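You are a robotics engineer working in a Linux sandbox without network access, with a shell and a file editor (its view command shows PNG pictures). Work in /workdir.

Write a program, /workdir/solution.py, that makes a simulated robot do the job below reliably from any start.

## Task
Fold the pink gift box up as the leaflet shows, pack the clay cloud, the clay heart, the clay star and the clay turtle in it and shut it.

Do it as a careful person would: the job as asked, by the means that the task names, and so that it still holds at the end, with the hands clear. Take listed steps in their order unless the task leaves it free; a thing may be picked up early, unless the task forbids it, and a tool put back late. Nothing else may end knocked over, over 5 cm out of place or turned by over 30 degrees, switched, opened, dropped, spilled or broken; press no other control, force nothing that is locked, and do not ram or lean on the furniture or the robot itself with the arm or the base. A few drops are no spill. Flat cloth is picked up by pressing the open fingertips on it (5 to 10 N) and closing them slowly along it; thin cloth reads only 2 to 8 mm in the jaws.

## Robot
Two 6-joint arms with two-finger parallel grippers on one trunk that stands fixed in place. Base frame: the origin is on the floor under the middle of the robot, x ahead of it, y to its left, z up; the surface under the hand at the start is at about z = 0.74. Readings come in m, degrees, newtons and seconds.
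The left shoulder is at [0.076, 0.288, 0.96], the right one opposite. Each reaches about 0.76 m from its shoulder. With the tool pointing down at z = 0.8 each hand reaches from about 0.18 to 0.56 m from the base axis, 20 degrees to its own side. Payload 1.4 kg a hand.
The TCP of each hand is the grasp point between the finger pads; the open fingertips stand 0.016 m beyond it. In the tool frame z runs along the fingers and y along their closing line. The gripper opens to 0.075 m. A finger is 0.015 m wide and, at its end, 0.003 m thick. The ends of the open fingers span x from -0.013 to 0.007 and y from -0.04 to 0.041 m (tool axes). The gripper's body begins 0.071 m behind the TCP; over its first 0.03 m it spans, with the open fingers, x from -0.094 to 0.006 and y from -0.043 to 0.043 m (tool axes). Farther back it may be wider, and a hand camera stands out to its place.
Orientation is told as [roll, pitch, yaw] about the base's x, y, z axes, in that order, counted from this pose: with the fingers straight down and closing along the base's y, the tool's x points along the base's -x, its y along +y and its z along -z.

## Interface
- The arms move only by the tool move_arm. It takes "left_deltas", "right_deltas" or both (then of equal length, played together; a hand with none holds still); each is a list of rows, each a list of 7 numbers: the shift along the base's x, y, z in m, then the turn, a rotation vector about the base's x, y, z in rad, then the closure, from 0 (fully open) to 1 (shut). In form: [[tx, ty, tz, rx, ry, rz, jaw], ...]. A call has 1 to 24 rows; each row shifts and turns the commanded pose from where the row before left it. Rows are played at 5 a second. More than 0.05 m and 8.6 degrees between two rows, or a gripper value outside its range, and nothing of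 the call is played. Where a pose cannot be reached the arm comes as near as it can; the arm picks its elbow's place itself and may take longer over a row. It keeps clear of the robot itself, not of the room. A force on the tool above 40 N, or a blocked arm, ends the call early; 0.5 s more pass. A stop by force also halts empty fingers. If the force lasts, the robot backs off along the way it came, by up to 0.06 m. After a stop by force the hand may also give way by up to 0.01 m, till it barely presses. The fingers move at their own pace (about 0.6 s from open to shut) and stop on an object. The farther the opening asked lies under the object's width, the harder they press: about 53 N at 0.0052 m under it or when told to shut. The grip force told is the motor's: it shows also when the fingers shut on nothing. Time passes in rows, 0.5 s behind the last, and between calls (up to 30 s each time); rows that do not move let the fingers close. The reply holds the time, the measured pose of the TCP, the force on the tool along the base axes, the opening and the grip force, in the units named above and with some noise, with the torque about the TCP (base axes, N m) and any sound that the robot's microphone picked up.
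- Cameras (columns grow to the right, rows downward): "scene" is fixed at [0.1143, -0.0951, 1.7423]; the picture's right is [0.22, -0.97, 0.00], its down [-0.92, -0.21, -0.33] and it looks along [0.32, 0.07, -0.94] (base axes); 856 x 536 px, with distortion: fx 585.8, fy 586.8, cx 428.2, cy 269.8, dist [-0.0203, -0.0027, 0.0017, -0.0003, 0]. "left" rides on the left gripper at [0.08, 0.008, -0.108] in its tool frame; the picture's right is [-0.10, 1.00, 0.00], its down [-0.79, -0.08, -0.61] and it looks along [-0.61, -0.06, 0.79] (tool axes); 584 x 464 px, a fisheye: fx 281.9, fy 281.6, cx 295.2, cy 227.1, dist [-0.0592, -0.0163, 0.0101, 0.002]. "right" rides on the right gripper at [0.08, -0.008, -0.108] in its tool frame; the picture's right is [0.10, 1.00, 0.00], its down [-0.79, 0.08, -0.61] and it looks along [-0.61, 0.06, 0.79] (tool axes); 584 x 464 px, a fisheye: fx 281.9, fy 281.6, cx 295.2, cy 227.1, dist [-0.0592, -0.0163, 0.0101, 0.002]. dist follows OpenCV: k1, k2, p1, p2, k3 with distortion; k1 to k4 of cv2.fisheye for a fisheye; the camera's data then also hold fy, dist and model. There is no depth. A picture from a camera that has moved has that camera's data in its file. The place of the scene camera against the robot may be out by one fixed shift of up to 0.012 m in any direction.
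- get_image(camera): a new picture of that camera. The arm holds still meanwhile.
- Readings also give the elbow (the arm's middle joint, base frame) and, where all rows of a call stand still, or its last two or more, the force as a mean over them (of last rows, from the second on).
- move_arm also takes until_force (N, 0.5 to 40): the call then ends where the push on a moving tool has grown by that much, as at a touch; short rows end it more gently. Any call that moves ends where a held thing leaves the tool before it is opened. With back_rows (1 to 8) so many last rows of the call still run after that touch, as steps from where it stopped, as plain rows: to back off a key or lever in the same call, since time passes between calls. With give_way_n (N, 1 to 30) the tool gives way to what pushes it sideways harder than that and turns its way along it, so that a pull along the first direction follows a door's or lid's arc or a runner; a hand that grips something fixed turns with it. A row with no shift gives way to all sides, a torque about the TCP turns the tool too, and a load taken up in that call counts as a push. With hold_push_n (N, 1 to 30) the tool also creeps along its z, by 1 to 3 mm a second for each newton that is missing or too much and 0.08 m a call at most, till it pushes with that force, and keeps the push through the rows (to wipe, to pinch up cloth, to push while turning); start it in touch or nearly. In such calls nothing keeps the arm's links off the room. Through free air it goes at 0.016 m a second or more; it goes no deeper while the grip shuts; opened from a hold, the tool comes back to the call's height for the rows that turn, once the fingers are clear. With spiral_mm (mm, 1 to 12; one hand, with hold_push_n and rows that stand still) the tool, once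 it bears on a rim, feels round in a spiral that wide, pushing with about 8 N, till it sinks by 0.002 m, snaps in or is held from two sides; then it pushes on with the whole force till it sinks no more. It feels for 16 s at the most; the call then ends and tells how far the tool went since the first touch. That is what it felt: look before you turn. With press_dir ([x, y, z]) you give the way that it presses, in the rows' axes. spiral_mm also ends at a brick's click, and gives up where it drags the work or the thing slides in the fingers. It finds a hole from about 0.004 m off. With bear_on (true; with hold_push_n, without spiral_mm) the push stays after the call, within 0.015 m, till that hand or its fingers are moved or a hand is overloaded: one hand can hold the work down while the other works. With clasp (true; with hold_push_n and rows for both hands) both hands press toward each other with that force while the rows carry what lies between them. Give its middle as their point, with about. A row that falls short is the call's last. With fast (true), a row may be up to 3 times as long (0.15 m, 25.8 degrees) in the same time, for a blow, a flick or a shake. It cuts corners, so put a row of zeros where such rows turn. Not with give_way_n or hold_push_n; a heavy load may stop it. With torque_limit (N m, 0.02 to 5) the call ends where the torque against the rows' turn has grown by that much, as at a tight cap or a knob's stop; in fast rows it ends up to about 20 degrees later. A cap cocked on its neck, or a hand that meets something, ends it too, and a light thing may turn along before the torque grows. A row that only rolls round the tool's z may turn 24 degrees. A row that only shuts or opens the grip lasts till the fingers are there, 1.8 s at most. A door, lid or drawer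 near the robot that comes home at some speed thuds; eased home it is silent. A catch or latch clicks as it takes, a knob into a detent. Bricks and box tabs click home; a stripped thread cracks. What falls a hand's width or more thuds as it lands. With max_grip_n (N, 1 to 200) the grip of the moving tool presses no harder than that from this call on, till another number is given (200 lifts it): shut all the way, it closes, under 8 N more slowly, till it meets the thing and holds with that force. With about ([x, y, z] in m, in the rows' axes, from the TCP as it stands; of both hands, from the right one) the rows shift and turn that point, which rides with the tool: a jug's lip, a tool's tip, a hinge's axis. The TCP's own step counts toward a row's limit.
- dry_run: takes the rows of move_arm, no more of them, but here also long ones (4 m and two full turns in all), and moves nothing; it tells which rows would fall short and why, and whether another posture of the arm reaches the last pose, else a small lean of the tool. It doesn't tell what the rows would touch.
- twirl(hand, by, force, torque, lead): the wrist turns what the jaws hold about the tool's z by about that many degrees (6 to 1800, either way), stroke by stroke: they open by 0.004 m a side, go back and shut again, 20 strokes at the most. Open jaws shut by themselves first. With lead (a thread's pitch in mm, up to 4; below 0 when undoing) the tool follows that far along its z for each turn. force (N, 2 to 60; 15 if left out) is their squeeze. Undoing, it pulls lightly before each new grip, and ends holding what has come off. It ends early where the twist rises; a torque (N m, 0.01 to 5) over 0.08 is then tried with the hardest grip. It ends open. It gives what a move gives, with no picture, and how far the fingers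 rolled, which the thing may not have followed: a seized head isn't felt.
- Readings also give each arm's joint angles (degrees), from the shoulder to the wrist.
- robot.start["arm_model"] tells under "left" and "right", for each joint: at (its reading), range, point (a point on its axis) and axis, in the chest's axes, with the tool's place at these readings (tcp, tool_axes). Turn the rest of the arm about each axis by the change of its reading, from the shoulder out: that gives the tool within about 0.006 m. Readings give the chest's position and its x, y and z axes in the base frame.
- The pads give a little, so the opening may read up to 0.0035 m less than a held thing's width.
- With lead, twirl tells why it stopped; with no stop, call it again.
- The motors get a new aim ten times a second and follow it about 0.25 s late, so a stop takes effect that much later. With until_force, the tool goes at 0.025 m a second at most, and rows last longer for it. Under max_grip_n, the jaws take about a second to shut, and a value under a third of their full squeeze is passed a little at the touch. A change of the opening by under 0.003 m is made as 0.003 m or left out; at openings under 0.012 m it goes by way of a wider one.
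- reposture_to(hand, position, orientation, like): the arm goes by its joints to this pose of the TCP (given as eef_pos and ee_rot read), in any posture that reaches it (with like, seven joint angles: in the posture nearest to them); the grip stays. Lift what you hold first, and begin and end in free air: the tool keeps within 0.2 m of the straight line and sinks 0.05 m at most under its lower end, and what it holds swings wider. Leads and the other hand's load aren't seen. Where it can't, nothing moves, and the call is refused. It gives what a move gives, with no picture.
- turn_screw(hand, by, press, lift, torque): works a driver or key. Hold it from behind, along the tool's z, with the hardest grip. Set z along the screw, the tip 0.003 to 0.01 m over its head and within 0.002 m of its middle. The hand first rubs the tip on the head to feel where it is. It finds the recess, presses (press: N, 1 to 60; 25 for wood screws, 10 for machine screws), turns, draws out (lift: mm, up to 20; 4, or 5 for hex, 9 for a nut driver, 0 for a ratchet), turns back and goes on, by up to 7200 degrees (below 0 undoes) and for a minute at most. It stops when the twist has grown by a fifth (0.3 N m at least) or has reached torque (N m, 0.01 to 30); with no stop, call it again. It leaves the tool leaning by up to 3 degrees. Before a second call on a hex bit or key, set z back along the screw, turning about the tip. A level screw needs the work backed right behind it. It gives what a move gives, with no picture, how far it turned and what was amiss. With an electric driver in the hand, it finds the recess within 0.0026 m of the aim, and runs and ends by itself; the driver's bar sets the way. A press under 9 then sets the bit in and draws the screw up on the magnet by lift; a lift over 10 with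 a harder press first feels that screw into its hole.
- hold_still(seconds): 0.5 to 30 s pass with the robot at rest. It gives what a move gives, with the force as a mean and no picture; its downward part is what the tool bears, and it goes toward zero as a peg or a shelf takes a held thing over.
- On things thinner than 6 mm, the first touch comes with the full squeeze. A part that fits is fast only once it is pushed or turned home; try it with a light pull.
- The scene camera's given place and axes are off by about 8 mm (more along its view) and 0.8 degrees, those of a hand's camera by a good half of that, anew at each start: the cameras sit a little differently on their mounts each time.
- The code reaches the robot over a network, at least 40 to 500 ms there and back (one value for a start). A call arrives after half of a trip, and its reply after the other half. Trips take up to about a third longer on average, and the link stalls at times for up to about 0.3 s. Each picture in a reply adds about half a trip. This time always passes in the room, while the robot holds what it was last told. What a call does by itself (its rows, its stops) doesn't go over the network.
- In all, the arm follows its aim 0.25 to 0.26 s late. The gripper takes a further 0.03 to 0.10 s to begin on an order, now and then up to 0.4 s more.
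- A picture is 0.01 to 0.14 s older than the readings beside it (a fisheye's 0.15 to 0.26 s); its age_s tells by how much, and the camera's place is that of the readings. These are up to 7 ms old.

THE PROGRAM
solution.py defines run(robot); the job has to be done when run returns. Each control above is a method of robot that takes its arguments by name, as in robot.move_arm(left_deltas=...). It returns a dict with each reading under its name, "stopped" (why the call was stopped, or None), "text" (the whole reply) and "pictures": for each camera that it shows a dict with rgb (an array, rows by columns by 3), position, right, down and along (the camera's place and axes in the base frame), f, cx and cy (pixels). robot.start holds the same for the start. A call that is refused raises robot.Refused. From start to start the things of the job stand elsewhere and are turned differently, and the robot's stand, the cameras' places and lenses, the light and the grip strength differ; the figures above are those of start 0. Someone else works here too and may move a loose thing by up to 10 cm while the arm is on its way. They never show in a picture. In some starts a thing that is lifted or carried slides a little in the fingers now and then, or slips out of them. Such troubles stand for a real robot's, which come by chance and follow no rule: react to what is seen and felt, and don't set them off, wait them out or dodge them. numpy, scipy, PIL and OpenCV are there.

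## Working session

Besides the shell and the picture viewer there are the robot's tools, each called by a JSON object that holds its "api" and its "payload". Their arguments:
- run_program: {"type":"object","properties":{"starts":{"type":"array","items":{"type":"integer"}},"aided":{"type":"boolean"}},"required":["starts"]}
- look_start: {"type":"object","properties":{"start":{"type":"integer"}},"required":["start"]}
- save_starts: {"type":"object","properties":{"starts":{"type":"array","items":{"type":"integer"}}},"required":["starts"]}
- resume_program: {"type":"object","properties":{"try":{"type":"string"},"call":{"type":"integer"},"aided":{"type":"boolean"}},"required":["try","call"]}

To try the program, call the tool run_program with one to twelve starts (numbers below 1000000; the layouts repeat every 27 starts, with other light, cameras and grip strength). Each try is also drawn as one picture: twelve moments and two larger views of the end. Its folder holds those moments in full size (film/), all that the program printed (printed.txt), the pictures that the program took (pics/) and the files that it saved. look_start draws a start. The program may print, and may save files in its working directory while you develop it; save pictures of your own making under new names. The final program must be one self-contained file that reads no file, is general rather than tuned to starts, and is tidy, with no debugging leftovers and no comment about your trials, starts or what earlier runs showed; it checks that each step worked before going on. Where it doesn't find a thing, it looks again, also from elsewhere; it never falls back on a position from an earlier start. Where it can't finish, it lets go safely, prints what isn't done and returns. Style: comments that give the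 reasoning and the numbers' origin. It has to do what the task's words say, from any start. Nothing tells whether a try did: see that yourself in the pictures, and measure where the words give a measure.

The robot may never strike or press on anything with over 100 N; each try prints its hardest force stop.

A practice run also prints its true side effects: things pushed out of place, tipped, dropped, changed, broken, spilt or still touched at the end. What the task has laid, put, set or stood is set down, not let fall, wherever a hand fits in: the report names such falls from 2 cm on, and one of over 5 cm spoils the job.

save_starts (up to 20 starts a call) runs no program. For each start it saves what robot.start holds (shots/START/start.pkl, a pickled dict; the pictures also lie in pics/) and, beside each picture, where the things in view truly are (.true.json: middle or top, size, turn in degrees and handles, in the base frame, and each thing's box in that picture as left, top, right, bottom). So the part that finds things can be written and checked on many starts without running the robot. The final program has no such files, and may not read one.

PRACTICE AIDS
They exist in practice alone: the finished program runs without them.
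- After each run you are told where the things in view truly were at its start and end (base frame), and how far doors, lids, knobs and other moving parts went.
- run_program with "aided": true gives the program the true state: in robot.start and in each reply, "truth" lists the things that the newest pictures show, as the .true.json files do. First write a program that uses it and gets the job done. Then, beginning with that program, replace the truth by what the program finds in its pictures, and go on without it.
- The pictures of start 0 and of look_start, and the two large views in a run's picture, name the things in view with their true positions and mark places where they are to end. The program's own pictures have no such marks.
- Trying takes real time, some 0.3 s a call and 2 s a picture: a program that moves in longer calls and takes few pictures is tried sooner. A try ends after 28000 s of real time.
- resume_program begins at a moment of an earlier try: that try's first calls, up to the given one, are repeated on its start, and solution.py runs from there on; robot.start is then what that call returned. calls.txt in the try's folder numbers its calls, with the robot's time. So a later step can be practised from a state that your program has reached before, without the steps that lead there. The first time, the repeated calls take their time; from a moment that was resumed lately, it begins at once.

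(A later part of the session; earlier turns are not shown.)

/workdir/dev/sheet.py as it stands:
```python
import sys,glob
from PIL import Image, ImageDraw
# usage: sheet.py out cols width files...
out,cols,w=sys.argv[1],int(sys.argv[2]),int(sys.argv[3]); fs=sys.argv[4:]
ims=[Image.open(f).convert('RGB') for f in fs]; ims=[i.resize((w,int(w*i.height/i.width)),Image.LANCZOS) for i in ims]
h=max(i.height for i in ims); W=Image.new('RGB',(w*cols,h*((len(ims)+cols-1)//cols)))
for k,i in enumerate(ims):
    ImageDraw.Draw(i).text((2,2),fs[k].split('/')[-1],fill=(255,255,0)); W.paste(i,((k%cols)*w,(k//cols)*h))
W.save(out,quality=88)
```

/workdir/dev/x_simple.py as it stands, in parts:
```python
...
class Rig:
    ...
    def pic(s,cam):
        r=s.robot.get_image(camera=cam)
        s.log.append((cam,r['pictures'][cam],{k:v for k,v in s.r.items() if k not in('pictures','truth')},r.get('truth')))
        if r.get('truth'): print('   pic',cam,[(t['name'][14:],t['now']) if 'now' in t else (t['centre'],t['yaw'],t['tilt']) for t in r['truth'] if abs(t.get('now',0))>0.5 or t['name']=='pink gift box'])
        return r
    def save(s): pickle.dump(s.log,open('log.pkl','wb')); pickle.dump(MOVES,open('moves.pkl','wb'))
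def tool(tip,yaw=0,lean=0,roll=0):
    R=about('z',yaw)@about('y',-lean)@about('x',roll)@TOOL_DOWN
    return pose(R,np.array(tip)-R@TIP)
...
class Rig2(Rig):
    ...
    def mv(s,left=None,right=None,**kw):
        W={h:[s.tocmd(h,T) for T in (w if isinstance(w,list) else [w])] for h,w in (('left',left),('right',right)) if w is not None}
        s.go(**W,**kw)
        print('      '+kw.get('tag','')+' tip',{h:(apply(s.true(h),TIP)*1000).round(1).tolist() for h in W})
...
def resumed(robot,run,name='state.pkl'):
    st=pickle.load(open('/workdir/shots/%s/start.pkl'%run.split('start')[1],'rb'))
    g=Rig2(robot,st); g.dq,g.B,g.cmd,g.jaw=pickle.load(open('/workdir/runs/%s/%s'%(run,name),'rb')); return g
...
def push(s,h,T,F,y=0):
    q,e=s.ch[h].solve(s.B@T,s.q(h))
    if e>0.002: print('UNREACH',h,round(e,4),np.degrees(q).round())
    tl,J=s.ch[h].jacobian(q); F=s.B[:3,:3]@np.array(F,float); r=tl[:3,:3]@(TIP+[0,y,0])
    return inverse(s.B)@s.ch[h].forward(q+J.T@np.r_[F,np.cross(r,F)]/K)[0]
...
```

View /workdir/pics/s.jpg

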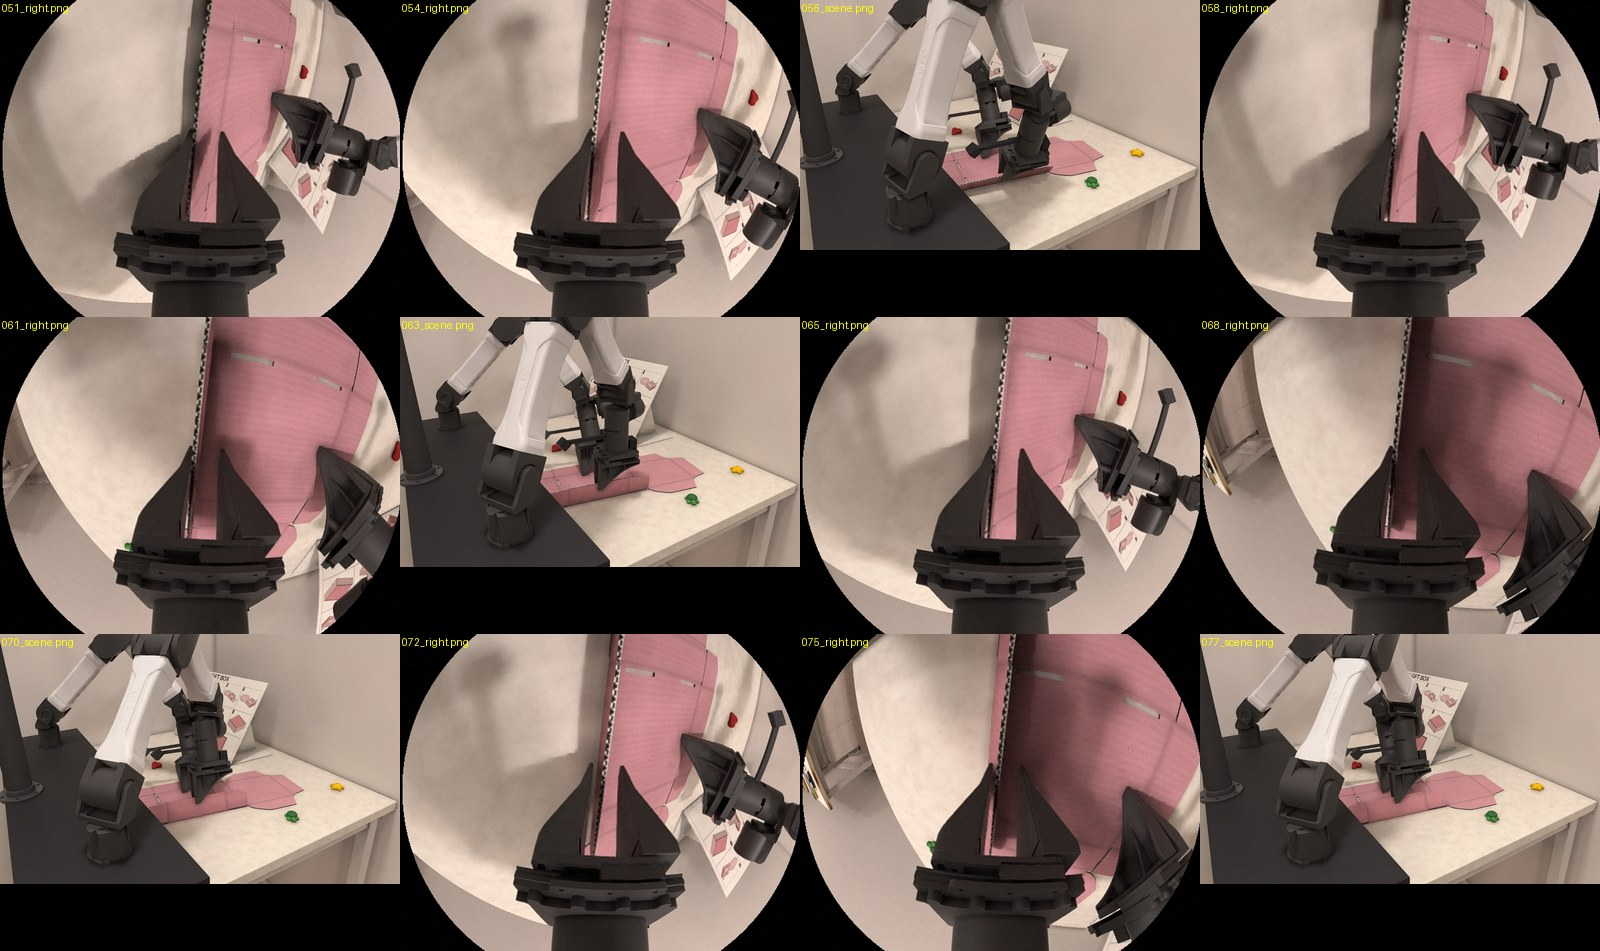

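```bash
cd /workdir
tail -1 runs/014_start2/calls.txt
cat > dev/e5.py <<'E'
def run(robot):
    g=resumed(robot,'014_start2'); g.cmd['right']=pickle.load(open('/workdir/runs/014_start2/moves.pkl','rb'))[-1][1]; g.cmd['left']=[m for m in pickle.load(open('/workdir/runs/014_start2/moves.pkl','rb')) if m[0]=='left'][-1][1]
    g.jaw['right']=1-0.02/0.075
    G=lambda v,z,f=(0,0,0),roll=20: g.push('right',tool([0,v,z],0,0,roll),f)
    H=lambda v,z,f: g.push('left',tool([0,v,z],0,0,-35),f)
    g.mv(right=[G(-0.10,0.07),G(-0.12,0.07)],left=[H(0.05,0.005,(0,0,0)),H(0.07,0.02,(0,0,0))],tag='up')
    g.mv(right=[G(-0.12,0.06),G(-0.11,0.034)],left=[H(0.07,0.005,(0,0,0)),H(0.07,0.005,(0,-2,-14))],jr=1,tag='dn')
    def under(a,r=0.04,P=6):
        c,s=np.cos(np.radians(a)),np.sin(np.radians(a))
        return G(-0.0765-r*c-0.004*s,0.0014+r*s-0.003*c,(0,P*s,P*c))
    for top in (135,155,175):
        g.mv(right=[under(a) for a in range(75,top+1,10)],tag='fold'); g.pic('right')
        g.mv(right=[under(a,P=0) for a in range(top,64,-10)],tag='back'); g.pic('right')
    robot.hold_still(seconds=20); g.pic('scene')
    g.mv(right=[G(-0.12,0.06),G(-0.15,0.12)],left=[H(0.07,0.005,(0,0,0)),H(0.07,0.08,(0,0,0))],tag='up')
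    D=lambda u,v,z,yaw,f: g.push('left',tool([u,v,z],yaw,5,0),f)
    g.mv(left=[D(0.03,0.03,0.03,-30,(0,0,0)),D(0.03,0.03,0.003,-30,(0,0,0)),D(0.03,0.03,0.003,-30,(0,0,-8))],jl=0,step=0.02,tag='press')
    g.mv(left=[D(0.03+0.06*k,0.03+0.04*k,0.003,-30+35*k,(2.5,1.5,-8)) for k in np.linspace(0,1,10)],tag='drag')
    g.mv(left=[D(0.09,0.07,0.003,5,(0,0,0)),D(0.09,0.07,0.1,5,(0,0,0))],tag='off'); g.pic('left')
    g.save()
E
cat src/a_base.py src/b_card.py dev/x_simple.py dev/e5.py > solution.py
```

```text
67 112.4 s get_image
```

{"api": "resume_program", "payload": {"try": "014_start2", "call": 67, "aided": true}}

```text
start 2: the program ran to its end; ended at 161 s after 21 calls; force stops 0; side effects: none; picture: runs/015_start2/film.png
truly, at the start (base frame, m): pink gift box middle [0.339, -0.055, 0.741], turned -101.0 degrees; clay cloud middle [0.514, 0.209, 0.749], turned 104.0 degrees; pink gift box inside top [0.341, -0.055, 0.743], turned -101.0 degrees; clay heart middle [0.359, 0.214, 0.749], turned -60.0 degrees; clay star middle [0.741, -0.218, 0.749], turned 155.0 degrees; clay turtle middle [0.514, -0.263, 0.749], turned -30.0 degrees; pink gift box right side middle [0.32, -0.155, 0.741], turned to -0.0 degrees (shut 90.0, open 0.0); pink gift box right back ear middle [0.425, -0.175, 0.741], turned to 0.0 degrees (shut 90.0, open 0.0); pink gift box right front ear middle [0.214, -0.134, 0.741], turned to -0.0 degrees (shut 90.0, open 0.0)
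truly, at the end (base frame, m): pink gift box middle [0.371, -0.038, 0.742], turned -98.0 degrees; clay cloud middle [0.514, 0.209, 0.749], turned 104.0 degrees; pink gift box inside top [0.373, -0.038, 0.743], turned -98.0 degrees; clay heart middle [0.359, 0.214, 0.749], turned -60.0 degrees; clay star middle [0.741, -0.218, 0.749], turned 155.0 degrees; clay turtle middle [0.514, -0.263, 0.749], turned -30.0 degrees; pink gift box left side middle [0.386, 0.063, 0.742], turned to 0.0 degrees (shut 90.0, open 0.0); pink gift box left back ear middle [0.491, 0.047, 0.742], turned to 0.0 degrees (shut 90.0, open 0.0); pink gift box back wall middle [0.477, -0.054, 0.741], turned to -0.0 degrees (shut 90.0, open 0.0); pink gift box right side middle [0.358, -0.128, 0.763], turned to 57.2 degrees (shut 90.0, open 0.0); pink gift box right front ear middle [0.251, -0.113, 0.763], turned to -1.2 degrees (shut 90.0, open 0.0); pink gift box right back ear middle [0.463, -0.143, 0.763], turned to -1.1 degrees (shut 90.0, open 0.0); pink gift box front wall middle [0.265, -0.023, 0.742], turned to 0.0 degrees (shut 90.0, open 0.0); pink gift box left front ear middle [0.279, 0.078, 0.742], turned to 0.0 degrees (shut 90.0, open 0.0); pink gift box lid middle [0.578, -0.068, 0.742], turned to 0.0 degrees (shut 90.0, open 0.0); pink gift box left lid wing middle [0.594, 0.022, 0.742], turned to 0.0 degrees (shut 90.0, open 0.0)
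truly, parts that move: pink gift box right side turns from 90 (shut) to 0 (open) degrees: -0 at the start, -0 to 134.8 on the way, 57.2 at the end; pink gift box right back ear turns from 90 (shut) to 0 (open) degrees: 0 at the start, -1.1 to 0 on the way, -1.1 at the end; pink gift box right front ear turns from 90 (shut) to 0 (open) degrees: -0 at the start, -1.2 to -0 on the way, -1.2 at the end; pink gift box left side turns from 90 (shut) to 0 (open) degrees: 0 at the start, 0 to 1.3 on the way, 0 at the end; pink gift box left back ear turns from 90 (shut) to 0 (open) degrees: 0 at the start, 0 to 0 on the way, 0 at the end; pink gift box left front ear turns from 90 (shut) to 0 (open) degrees: 0 at the start, 0 to 0 on the way, 0 at the end; pink gift box back wall turns from 90 (shut) to 0 (open) degrees: 0 at the start, 0 to 0.2 on the way, -0 at the end; pink gift box front wall turns from 90 (shut) to 0 (open) degrees: 0 at the start, 0 to 0.1 on the way, 0 at the end
```

```bash
cd /workdir; d=$(ls -d runs/* | tail -1); echo $d; grep -v '^up\|^dn\|^back' $d/log.txt | cut -c1-130
```

```text
runs/015_start2
      up tip {'left': [-2.7, 70.0, 13.6], 'right': [1.0, -118.4, 69.3]}
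      dn tip {'left': [-0.2, 72.2, 5.6], 'right': [3.2, -111.4, 38.5]}
fold 117.2 right [0.3311, -0.0919, 0.7949] off [-1.6 -1.8  8.2] [ 0.9 -0.4  0.1] F [-2.6, -3.7, 4.8] op 0.0 {}
      fold tip {'right': [2.9, -40.0, 40.5]}
   pic right [([0.339, -0.055, 0.741], -101.0, 0), ('left side', 1.3), ('right side', 134.8), ('right back ear', -0.8), ('right fr
      back tip {'right': [4.1, -79.4, 52.6]}
   pic right [([0.339, -0.055, 0.741], -101.0, 0), ('left side', 1.3), ('right side', 93.2), ('right back ear', -1.1), ('right fro
fold 122.3 right [0.3262, -0.0924, 0.7739] off [-2.5 -1.3  4.1] [ 0.5 -0.1  0.2] F [-1.9, -1.9, 0.4] op 0.0 {}
      fold tip {'right': [-2.3, -42.2, 18.9]}
   pic right [([0.339, -0.055, 0.741], -101.0, 0), ('left side', 1.3), ('right side', 72.7), ('right front ear', -1.2), ('right ba
      back tip {'right': [-0.3, -95.0, 35.5]}
   pic right [([0.339, -0.055, 0.741], -101.0, 0), ('left side', 1.3), ('right side', 58.9), ('right back ear', -1.1), ('right fro
fold 128.1 right [0.3211, -0.0979, 0.7593] off [-2.3 -1.   7.7] [ 0.9 -0.  -0. ] F [-2.3, -2.0, 5.0] op 0.0 {}
      fold tip {'right': [-6.8, -49.1, 4.1]}
   pic right [([0.339, -0.055, 0.741], -101.0, 0), ('left side', 1.3), ('right side', 58.9), ('right front ear', -1.2), ('right ba
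      back tip {'right': [-1.5, -95.7, 35.4]}
   pic right [([0.339, -0.055, 0.741], -101.0, 0), ('left side', 1.3), ('right side', 57.5), ('right front ear', -1.2), ('right ba
   pic scene [([0.339, -0.055, 0.741], -101.0, 0), ('left side', 1.3), ('right side', 57.5), ('right front ear', -1.2), ('right ba
      up tip {'left': [-4.4, 70.7, 72.5], 'right': [-4.5, -151.5, 116.2]}
press 156.4 left [0.3738, -0.0152, 0.7593] off [ 7.3 -7.2 26.9] [-1.9 -1.6  0.5] F [-0.7, 0.9, 10.1] op 0.0749 {}
      press tip {'left': [28.2, 31.8, 6.6]}
drag 159.0 left [0.4345, 0.0064, 0.7589] off [-12.5 -19.4  29.1] [-3.   1.3 -0.9] F [-4.6, -2.6, 10.2] op 0.0746 {}
      drag tip {'left': [87.5, 64.1, 7.1]}
off 160.8 left [0.4297, 0.0125, 0.8372] off [ -7.5   0.4 -15.2] [ 0.9  1.7 -0.1] F [-2.7, 1.3, -1.4] op 0.0749 {}
      off tip {'left': [81.8, 69.3, 84.3]}
   pic left [([0.371, -0.038, 0.742], -98.0, 0), ('right side', 57.2), ('right front ear', -1.2), ('right back ear', -1.1)]
```

```bash
cd /workdir
cat >> dev/x_simple.py <<'E'
def resumed_end(robot,run,state_run,jl,jr):
    g=resumed(robot,state_run)
    for h,c,r in pickle.load(open('/workdir/runs/%s/moves.pkl'%run,'rb')): g.cmd[h]=c
    g.jaw={'left':jl,'right':jr}; return g
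E
cat > dev/e5.py <<'E'
def run(robot):
    g=resumed_end(robot,'014_start2','014_start2',1,1-0.02/0.075)
    H=lambda v,z,f: g.push('left',tool([0,v,z],0,0,-30),f)
    def P(a,r=0.028,dn=0):
        c,s=np.cos(np.radians(a)),np.sin(np.radians(a))
        return g.push('right',tool([0,-0.0765-r*c,0.0014+r*s],0,0,90-a),(0,0,-dn))
    g.mv(right=P(67),left=[H(0.05,0.005,(0,0,0)),H(0.07,0.05,(0,0,0)),tool([0,0.28,0.15])],tag='up')
    g.mv(right=[P(67)]*4,jr=1,tag='grip',max_grip_n=30); g.pic('right')
    for top in (130,150):
        g.mv(right=[P(a,dn=3) for a in range(70,top+1,5)],jr=1,tag='fold'); g.pic('right'); g.pic('scene')
        g.mv(right=[P(a,dn=1) for a in range(top,84,-5)],tag='back')
        g.mv(right=[P(85)]*3,jr=0.4,tag='open'); g.pic('right')
        robot.hold_still(seconds=10); g.pic('right')
        if top==130: g.mv(right=[P(80)]*4,jr=1,tag='grip')
    g.save()
E
cat src/a_base.py src/b_card.py dev/x_simple.py dev/e5.py > solution.py
```

```text
(no output)
```

{"api": "resume_program", "payload": {"try": "014_start2", "call": 67, "aided": true}}

```text
start 2: the program ran to its end; ended at 160 s after 20 calls; force stops 0; side effects: none; picture: runs/016_start2/film.png
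truly, at the start (base frame, m): pink gift box middle [0.339, -0.055, 0.741], turned -101.0 degrees; clay cloud middle [0.514, 0.209, 0.749], turned 104.0 degrees; pink gift box inside top [0.341, -0.055, 0.743], turned -101.0 degrees; clay heart middle [0.359, 0.214, 0.749], turned -60.0 degrees; clay star middle [0.741, -0.218, 0.749], turned 155.0 degrees; clay turtle middle [0.514, -0.263, 0.749], turned -30.0 degrees; pink gift box right side middle [0.32, -0.155, 0.741], turned to -0.0 degrees (shut 90.0, open 0.0); pink gift box right back ear middle [0.425, -0.175, 0.741], turned to 0.0 degrees (shut 90.0, open 0.0); pink gift box right front ear middle [0.214, -0.134, 0.741], turned to -0.0 degrees (shut 90.0, open 0.0)
truly, at the end (base frame, m): pink gift box middle [0.352, -0.057, 0.742], turned -102.0 degrees; clay cloud middle [0.514, 0.209, 0.749], turned 104.0 degrees; pink gift box inside top [0.354, -0.057, 0.743], turned -102.0 degrees; clay heart middle [0.359, 0.214, 0.749], turned -60.0 degrees; clay star middle [0.741, -0.218, 0.749], turned 155.0 degrees; clay turtle middle [0.514, -0.263, 0.749], turned -30.0 degrees; pink gift box right side middle [0.335, -0.139, 0.766], turned to 72.7 degrees (shut 90.0, open 0.0); pink gift box right front ear middle [0.23, -0.117, 0.766], turned to -0.0 degrees (shut 90.0, open 0.0); pink gift box right back ear middle [0.439, -0.162, 0.766], turned to -1.5 degrees (shut 90.0, open 0.0); pink gift box front wall middle [0.247, -0.035, 0.742], turned to 0.1 degrees (shut 90.0, open 0.0); pink gift box back wall middle [0.457, -0.079, 0.742], turned to -0.1 degrees (shut 90.0, open 0.0); pink gift box wall top middle [0.219, -0.029, 0.742], turned to -0.1 degrees (shut 90.0, open 0.0); pink gift box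 inner wall middle [0.191, -0.023, 0.742], turned to -0.0 degrees (shut 90.0, open 0.0); pink gift box left side middle [0.373, 0.043, 0.742], turned to 0.4 degrees (shut 90.0, open 0.0); pink gift box left front ear middle [0.268, 0.065, 0.742], turned to -0.0 degrees (shut 90.0, open 0.0); pink gift box left back ear middle [0.478, 0.021, 0.742], turned to 1.0 degrees (shut 90.0, open 0.0)
truly, parts that move: pink gift box right side turns from 90 (shut) to 0 (open) degrees: -0 at the start, -0 to 127.9 on the way, 72.7 at the end; pink gift box right back ear turns from 90 (shut) to 0 (open) degrees: 0 at the start, -1.7 to 0 on the way, -1.5 at the end; pink gift box right front ear turns from 90 (shut) to 0 (open) degrees: -0 at the start, -0 to -0 on the way, -0 at the end; pink gift box left side turns from 90 (shut) to 0 (open) degrees: 0.7 at the start, 0.4 to 0.7 on the way, 0.4 at the end; pink gift box left back ear turns from 90 (shut) to 0 (open) degrees: 0 at the start, 0 to 3.3 on the way, 1 at the end; pink gift box left front ear turns from 90 (shut) to 0 (open) degrees: 0 at the start, 0 to 0 on the way, -0 at the end; pink gift box back wall turns from 90 (shut) to 0 (open) degrees: 0 at the start, -0.1 to 3.5 on the way, -0.1 at the end; pink gift box front wall turns from 90 (shut) to 0 (open) degrees: 0 at the start, 0 to 0.1 on the way, 0.1 at the end
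```

```bash
cd /workdir; d=$(ls -d runs/* | tail -1); echo $d; grep -v '^up\|^dn\|^back\|^open\| tip ' $d/log.txt | cut -c1-230;  python3 dev/sheet.py pics/s.jpg 4 400 $(ls $d/pics/*.png | tail -8)
```

```text
runs/016_start2
grip 117.8 right [0.3211, -0.139, 0.784] off [0.5 0.2 3.3] [-0.  -0.7 -0.3] F [1.3, -0.2, 1.3] op 0.0023 {}
   pic right [([0.34, -0.051, 0.742], -101.0, 0), ('right side', 66.7), ('left side', 0.7)]
fold 121.2 right [0.3271, -0.088, 0.7753] off [-7.7 -3.7 16.6] [0.1 1.8 0.4] F [-3.8, -4.0, 4.3] op 0.0023 {}
   pic right [([0.341, -0.052, 0.741], -102.0, 0), ('right side', 127.9), ('left side', 0.7)]
   pic scene [([0.341, -0.052, 0.741], -102.0, 0), ('right side', 127.9), ('left side', 0.7)]
   pic right [([0.339, -0.053, 0.742], -101.0, 0), ('right side', 71.0), ('left side', 0.7)]
   pic right [([0.339, -0.053, 0.742], -101.0, 0), ('right side', 71.0), ('left side', 0.7)]
grip 137.9 right [0.3202, -0.1271, 0.7823] off [-3.1  1.9 -0.9] [ 0.6  0.1 -0.2] F [-1.7, 0.2, 0.2] op 0.0023 {}
UNREACH right 0.0207 [ 42.  71.  56.  88. 115.  62.]
UNREACH right 0.0787 [ 43.  79.  41.  88. 117.  65.]
UNREACH right 0.166 [ 44.  86.  22.  88. 118.  67.]
UNREACH right 0.1915 [ 45.  84.  28.  88. 120.  69.]
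fold 142.6 right [0.4223, -0.0085, 0.7738] off [21.5 -5.2 54.2] [-2.  -3.3  5.6] F [4.6, 3.6, 14.7] op 0.003 {}
   pic right [([0.449, 0.026, 0.742], -108.0, 0), ('right side', 118.4), ('left side', 0.6)]
   pic scene [([0.449, 0.026, 0.742], -108.0, 0), ('right side', 118.4), ('left side', 0.6)]
UNREACH right 0.1322 [ 45.  94.  11.  88. 119.  70.]
UNREACH right 0.1441 [ 44.  91.  14.  88. 118.  67.]
UNREACH right 0.0787 [ 43.  79.  41.  88. 117.  65.]
UNREACH right 0.0207 [ 42.  71.  56.  88. 115.  62.]
   pic right [([0.352, -0.057, 0.742], -102.0, 0), ('right side', 72.7), ('right back ear', -1.5), ('left back ear', 1.0)]
   pic right [([0.352, -0.057, 0.742], -102.0, 0), ('right side', 72.7), ('right back ear', -1.5), ('left back ear', 1.0)]
```

View /workdir/pics/s.jpg

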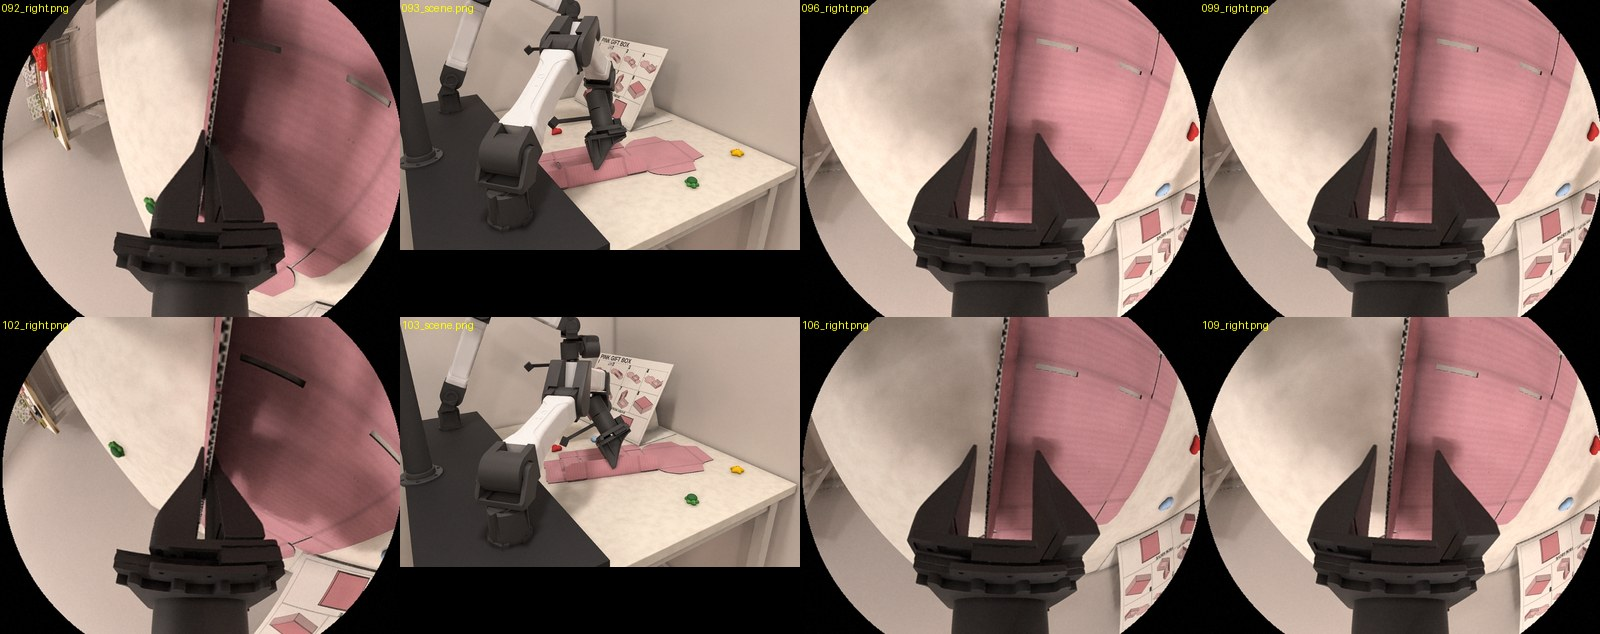

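```bash
cd /workdir; ls; ls dev src runs
```

```text
dev
pics
runs
shots
solution.py
src
start0
dev:
calib.pkl
calib.py
calib2.py
e1.py
e2.py
e3.py
e4.py
e5.py
rect.py
sheet.py
stiff.py
x_simple.py

runs:
003_start2
004_start2
005_start0
005_start20
006_start2
007_start2
008_start2
009_start2
010_start2
011_start2
012_start2
013_start2
014_start2
015_start2
016_start2

src:
a_base.py
b_card.py
```

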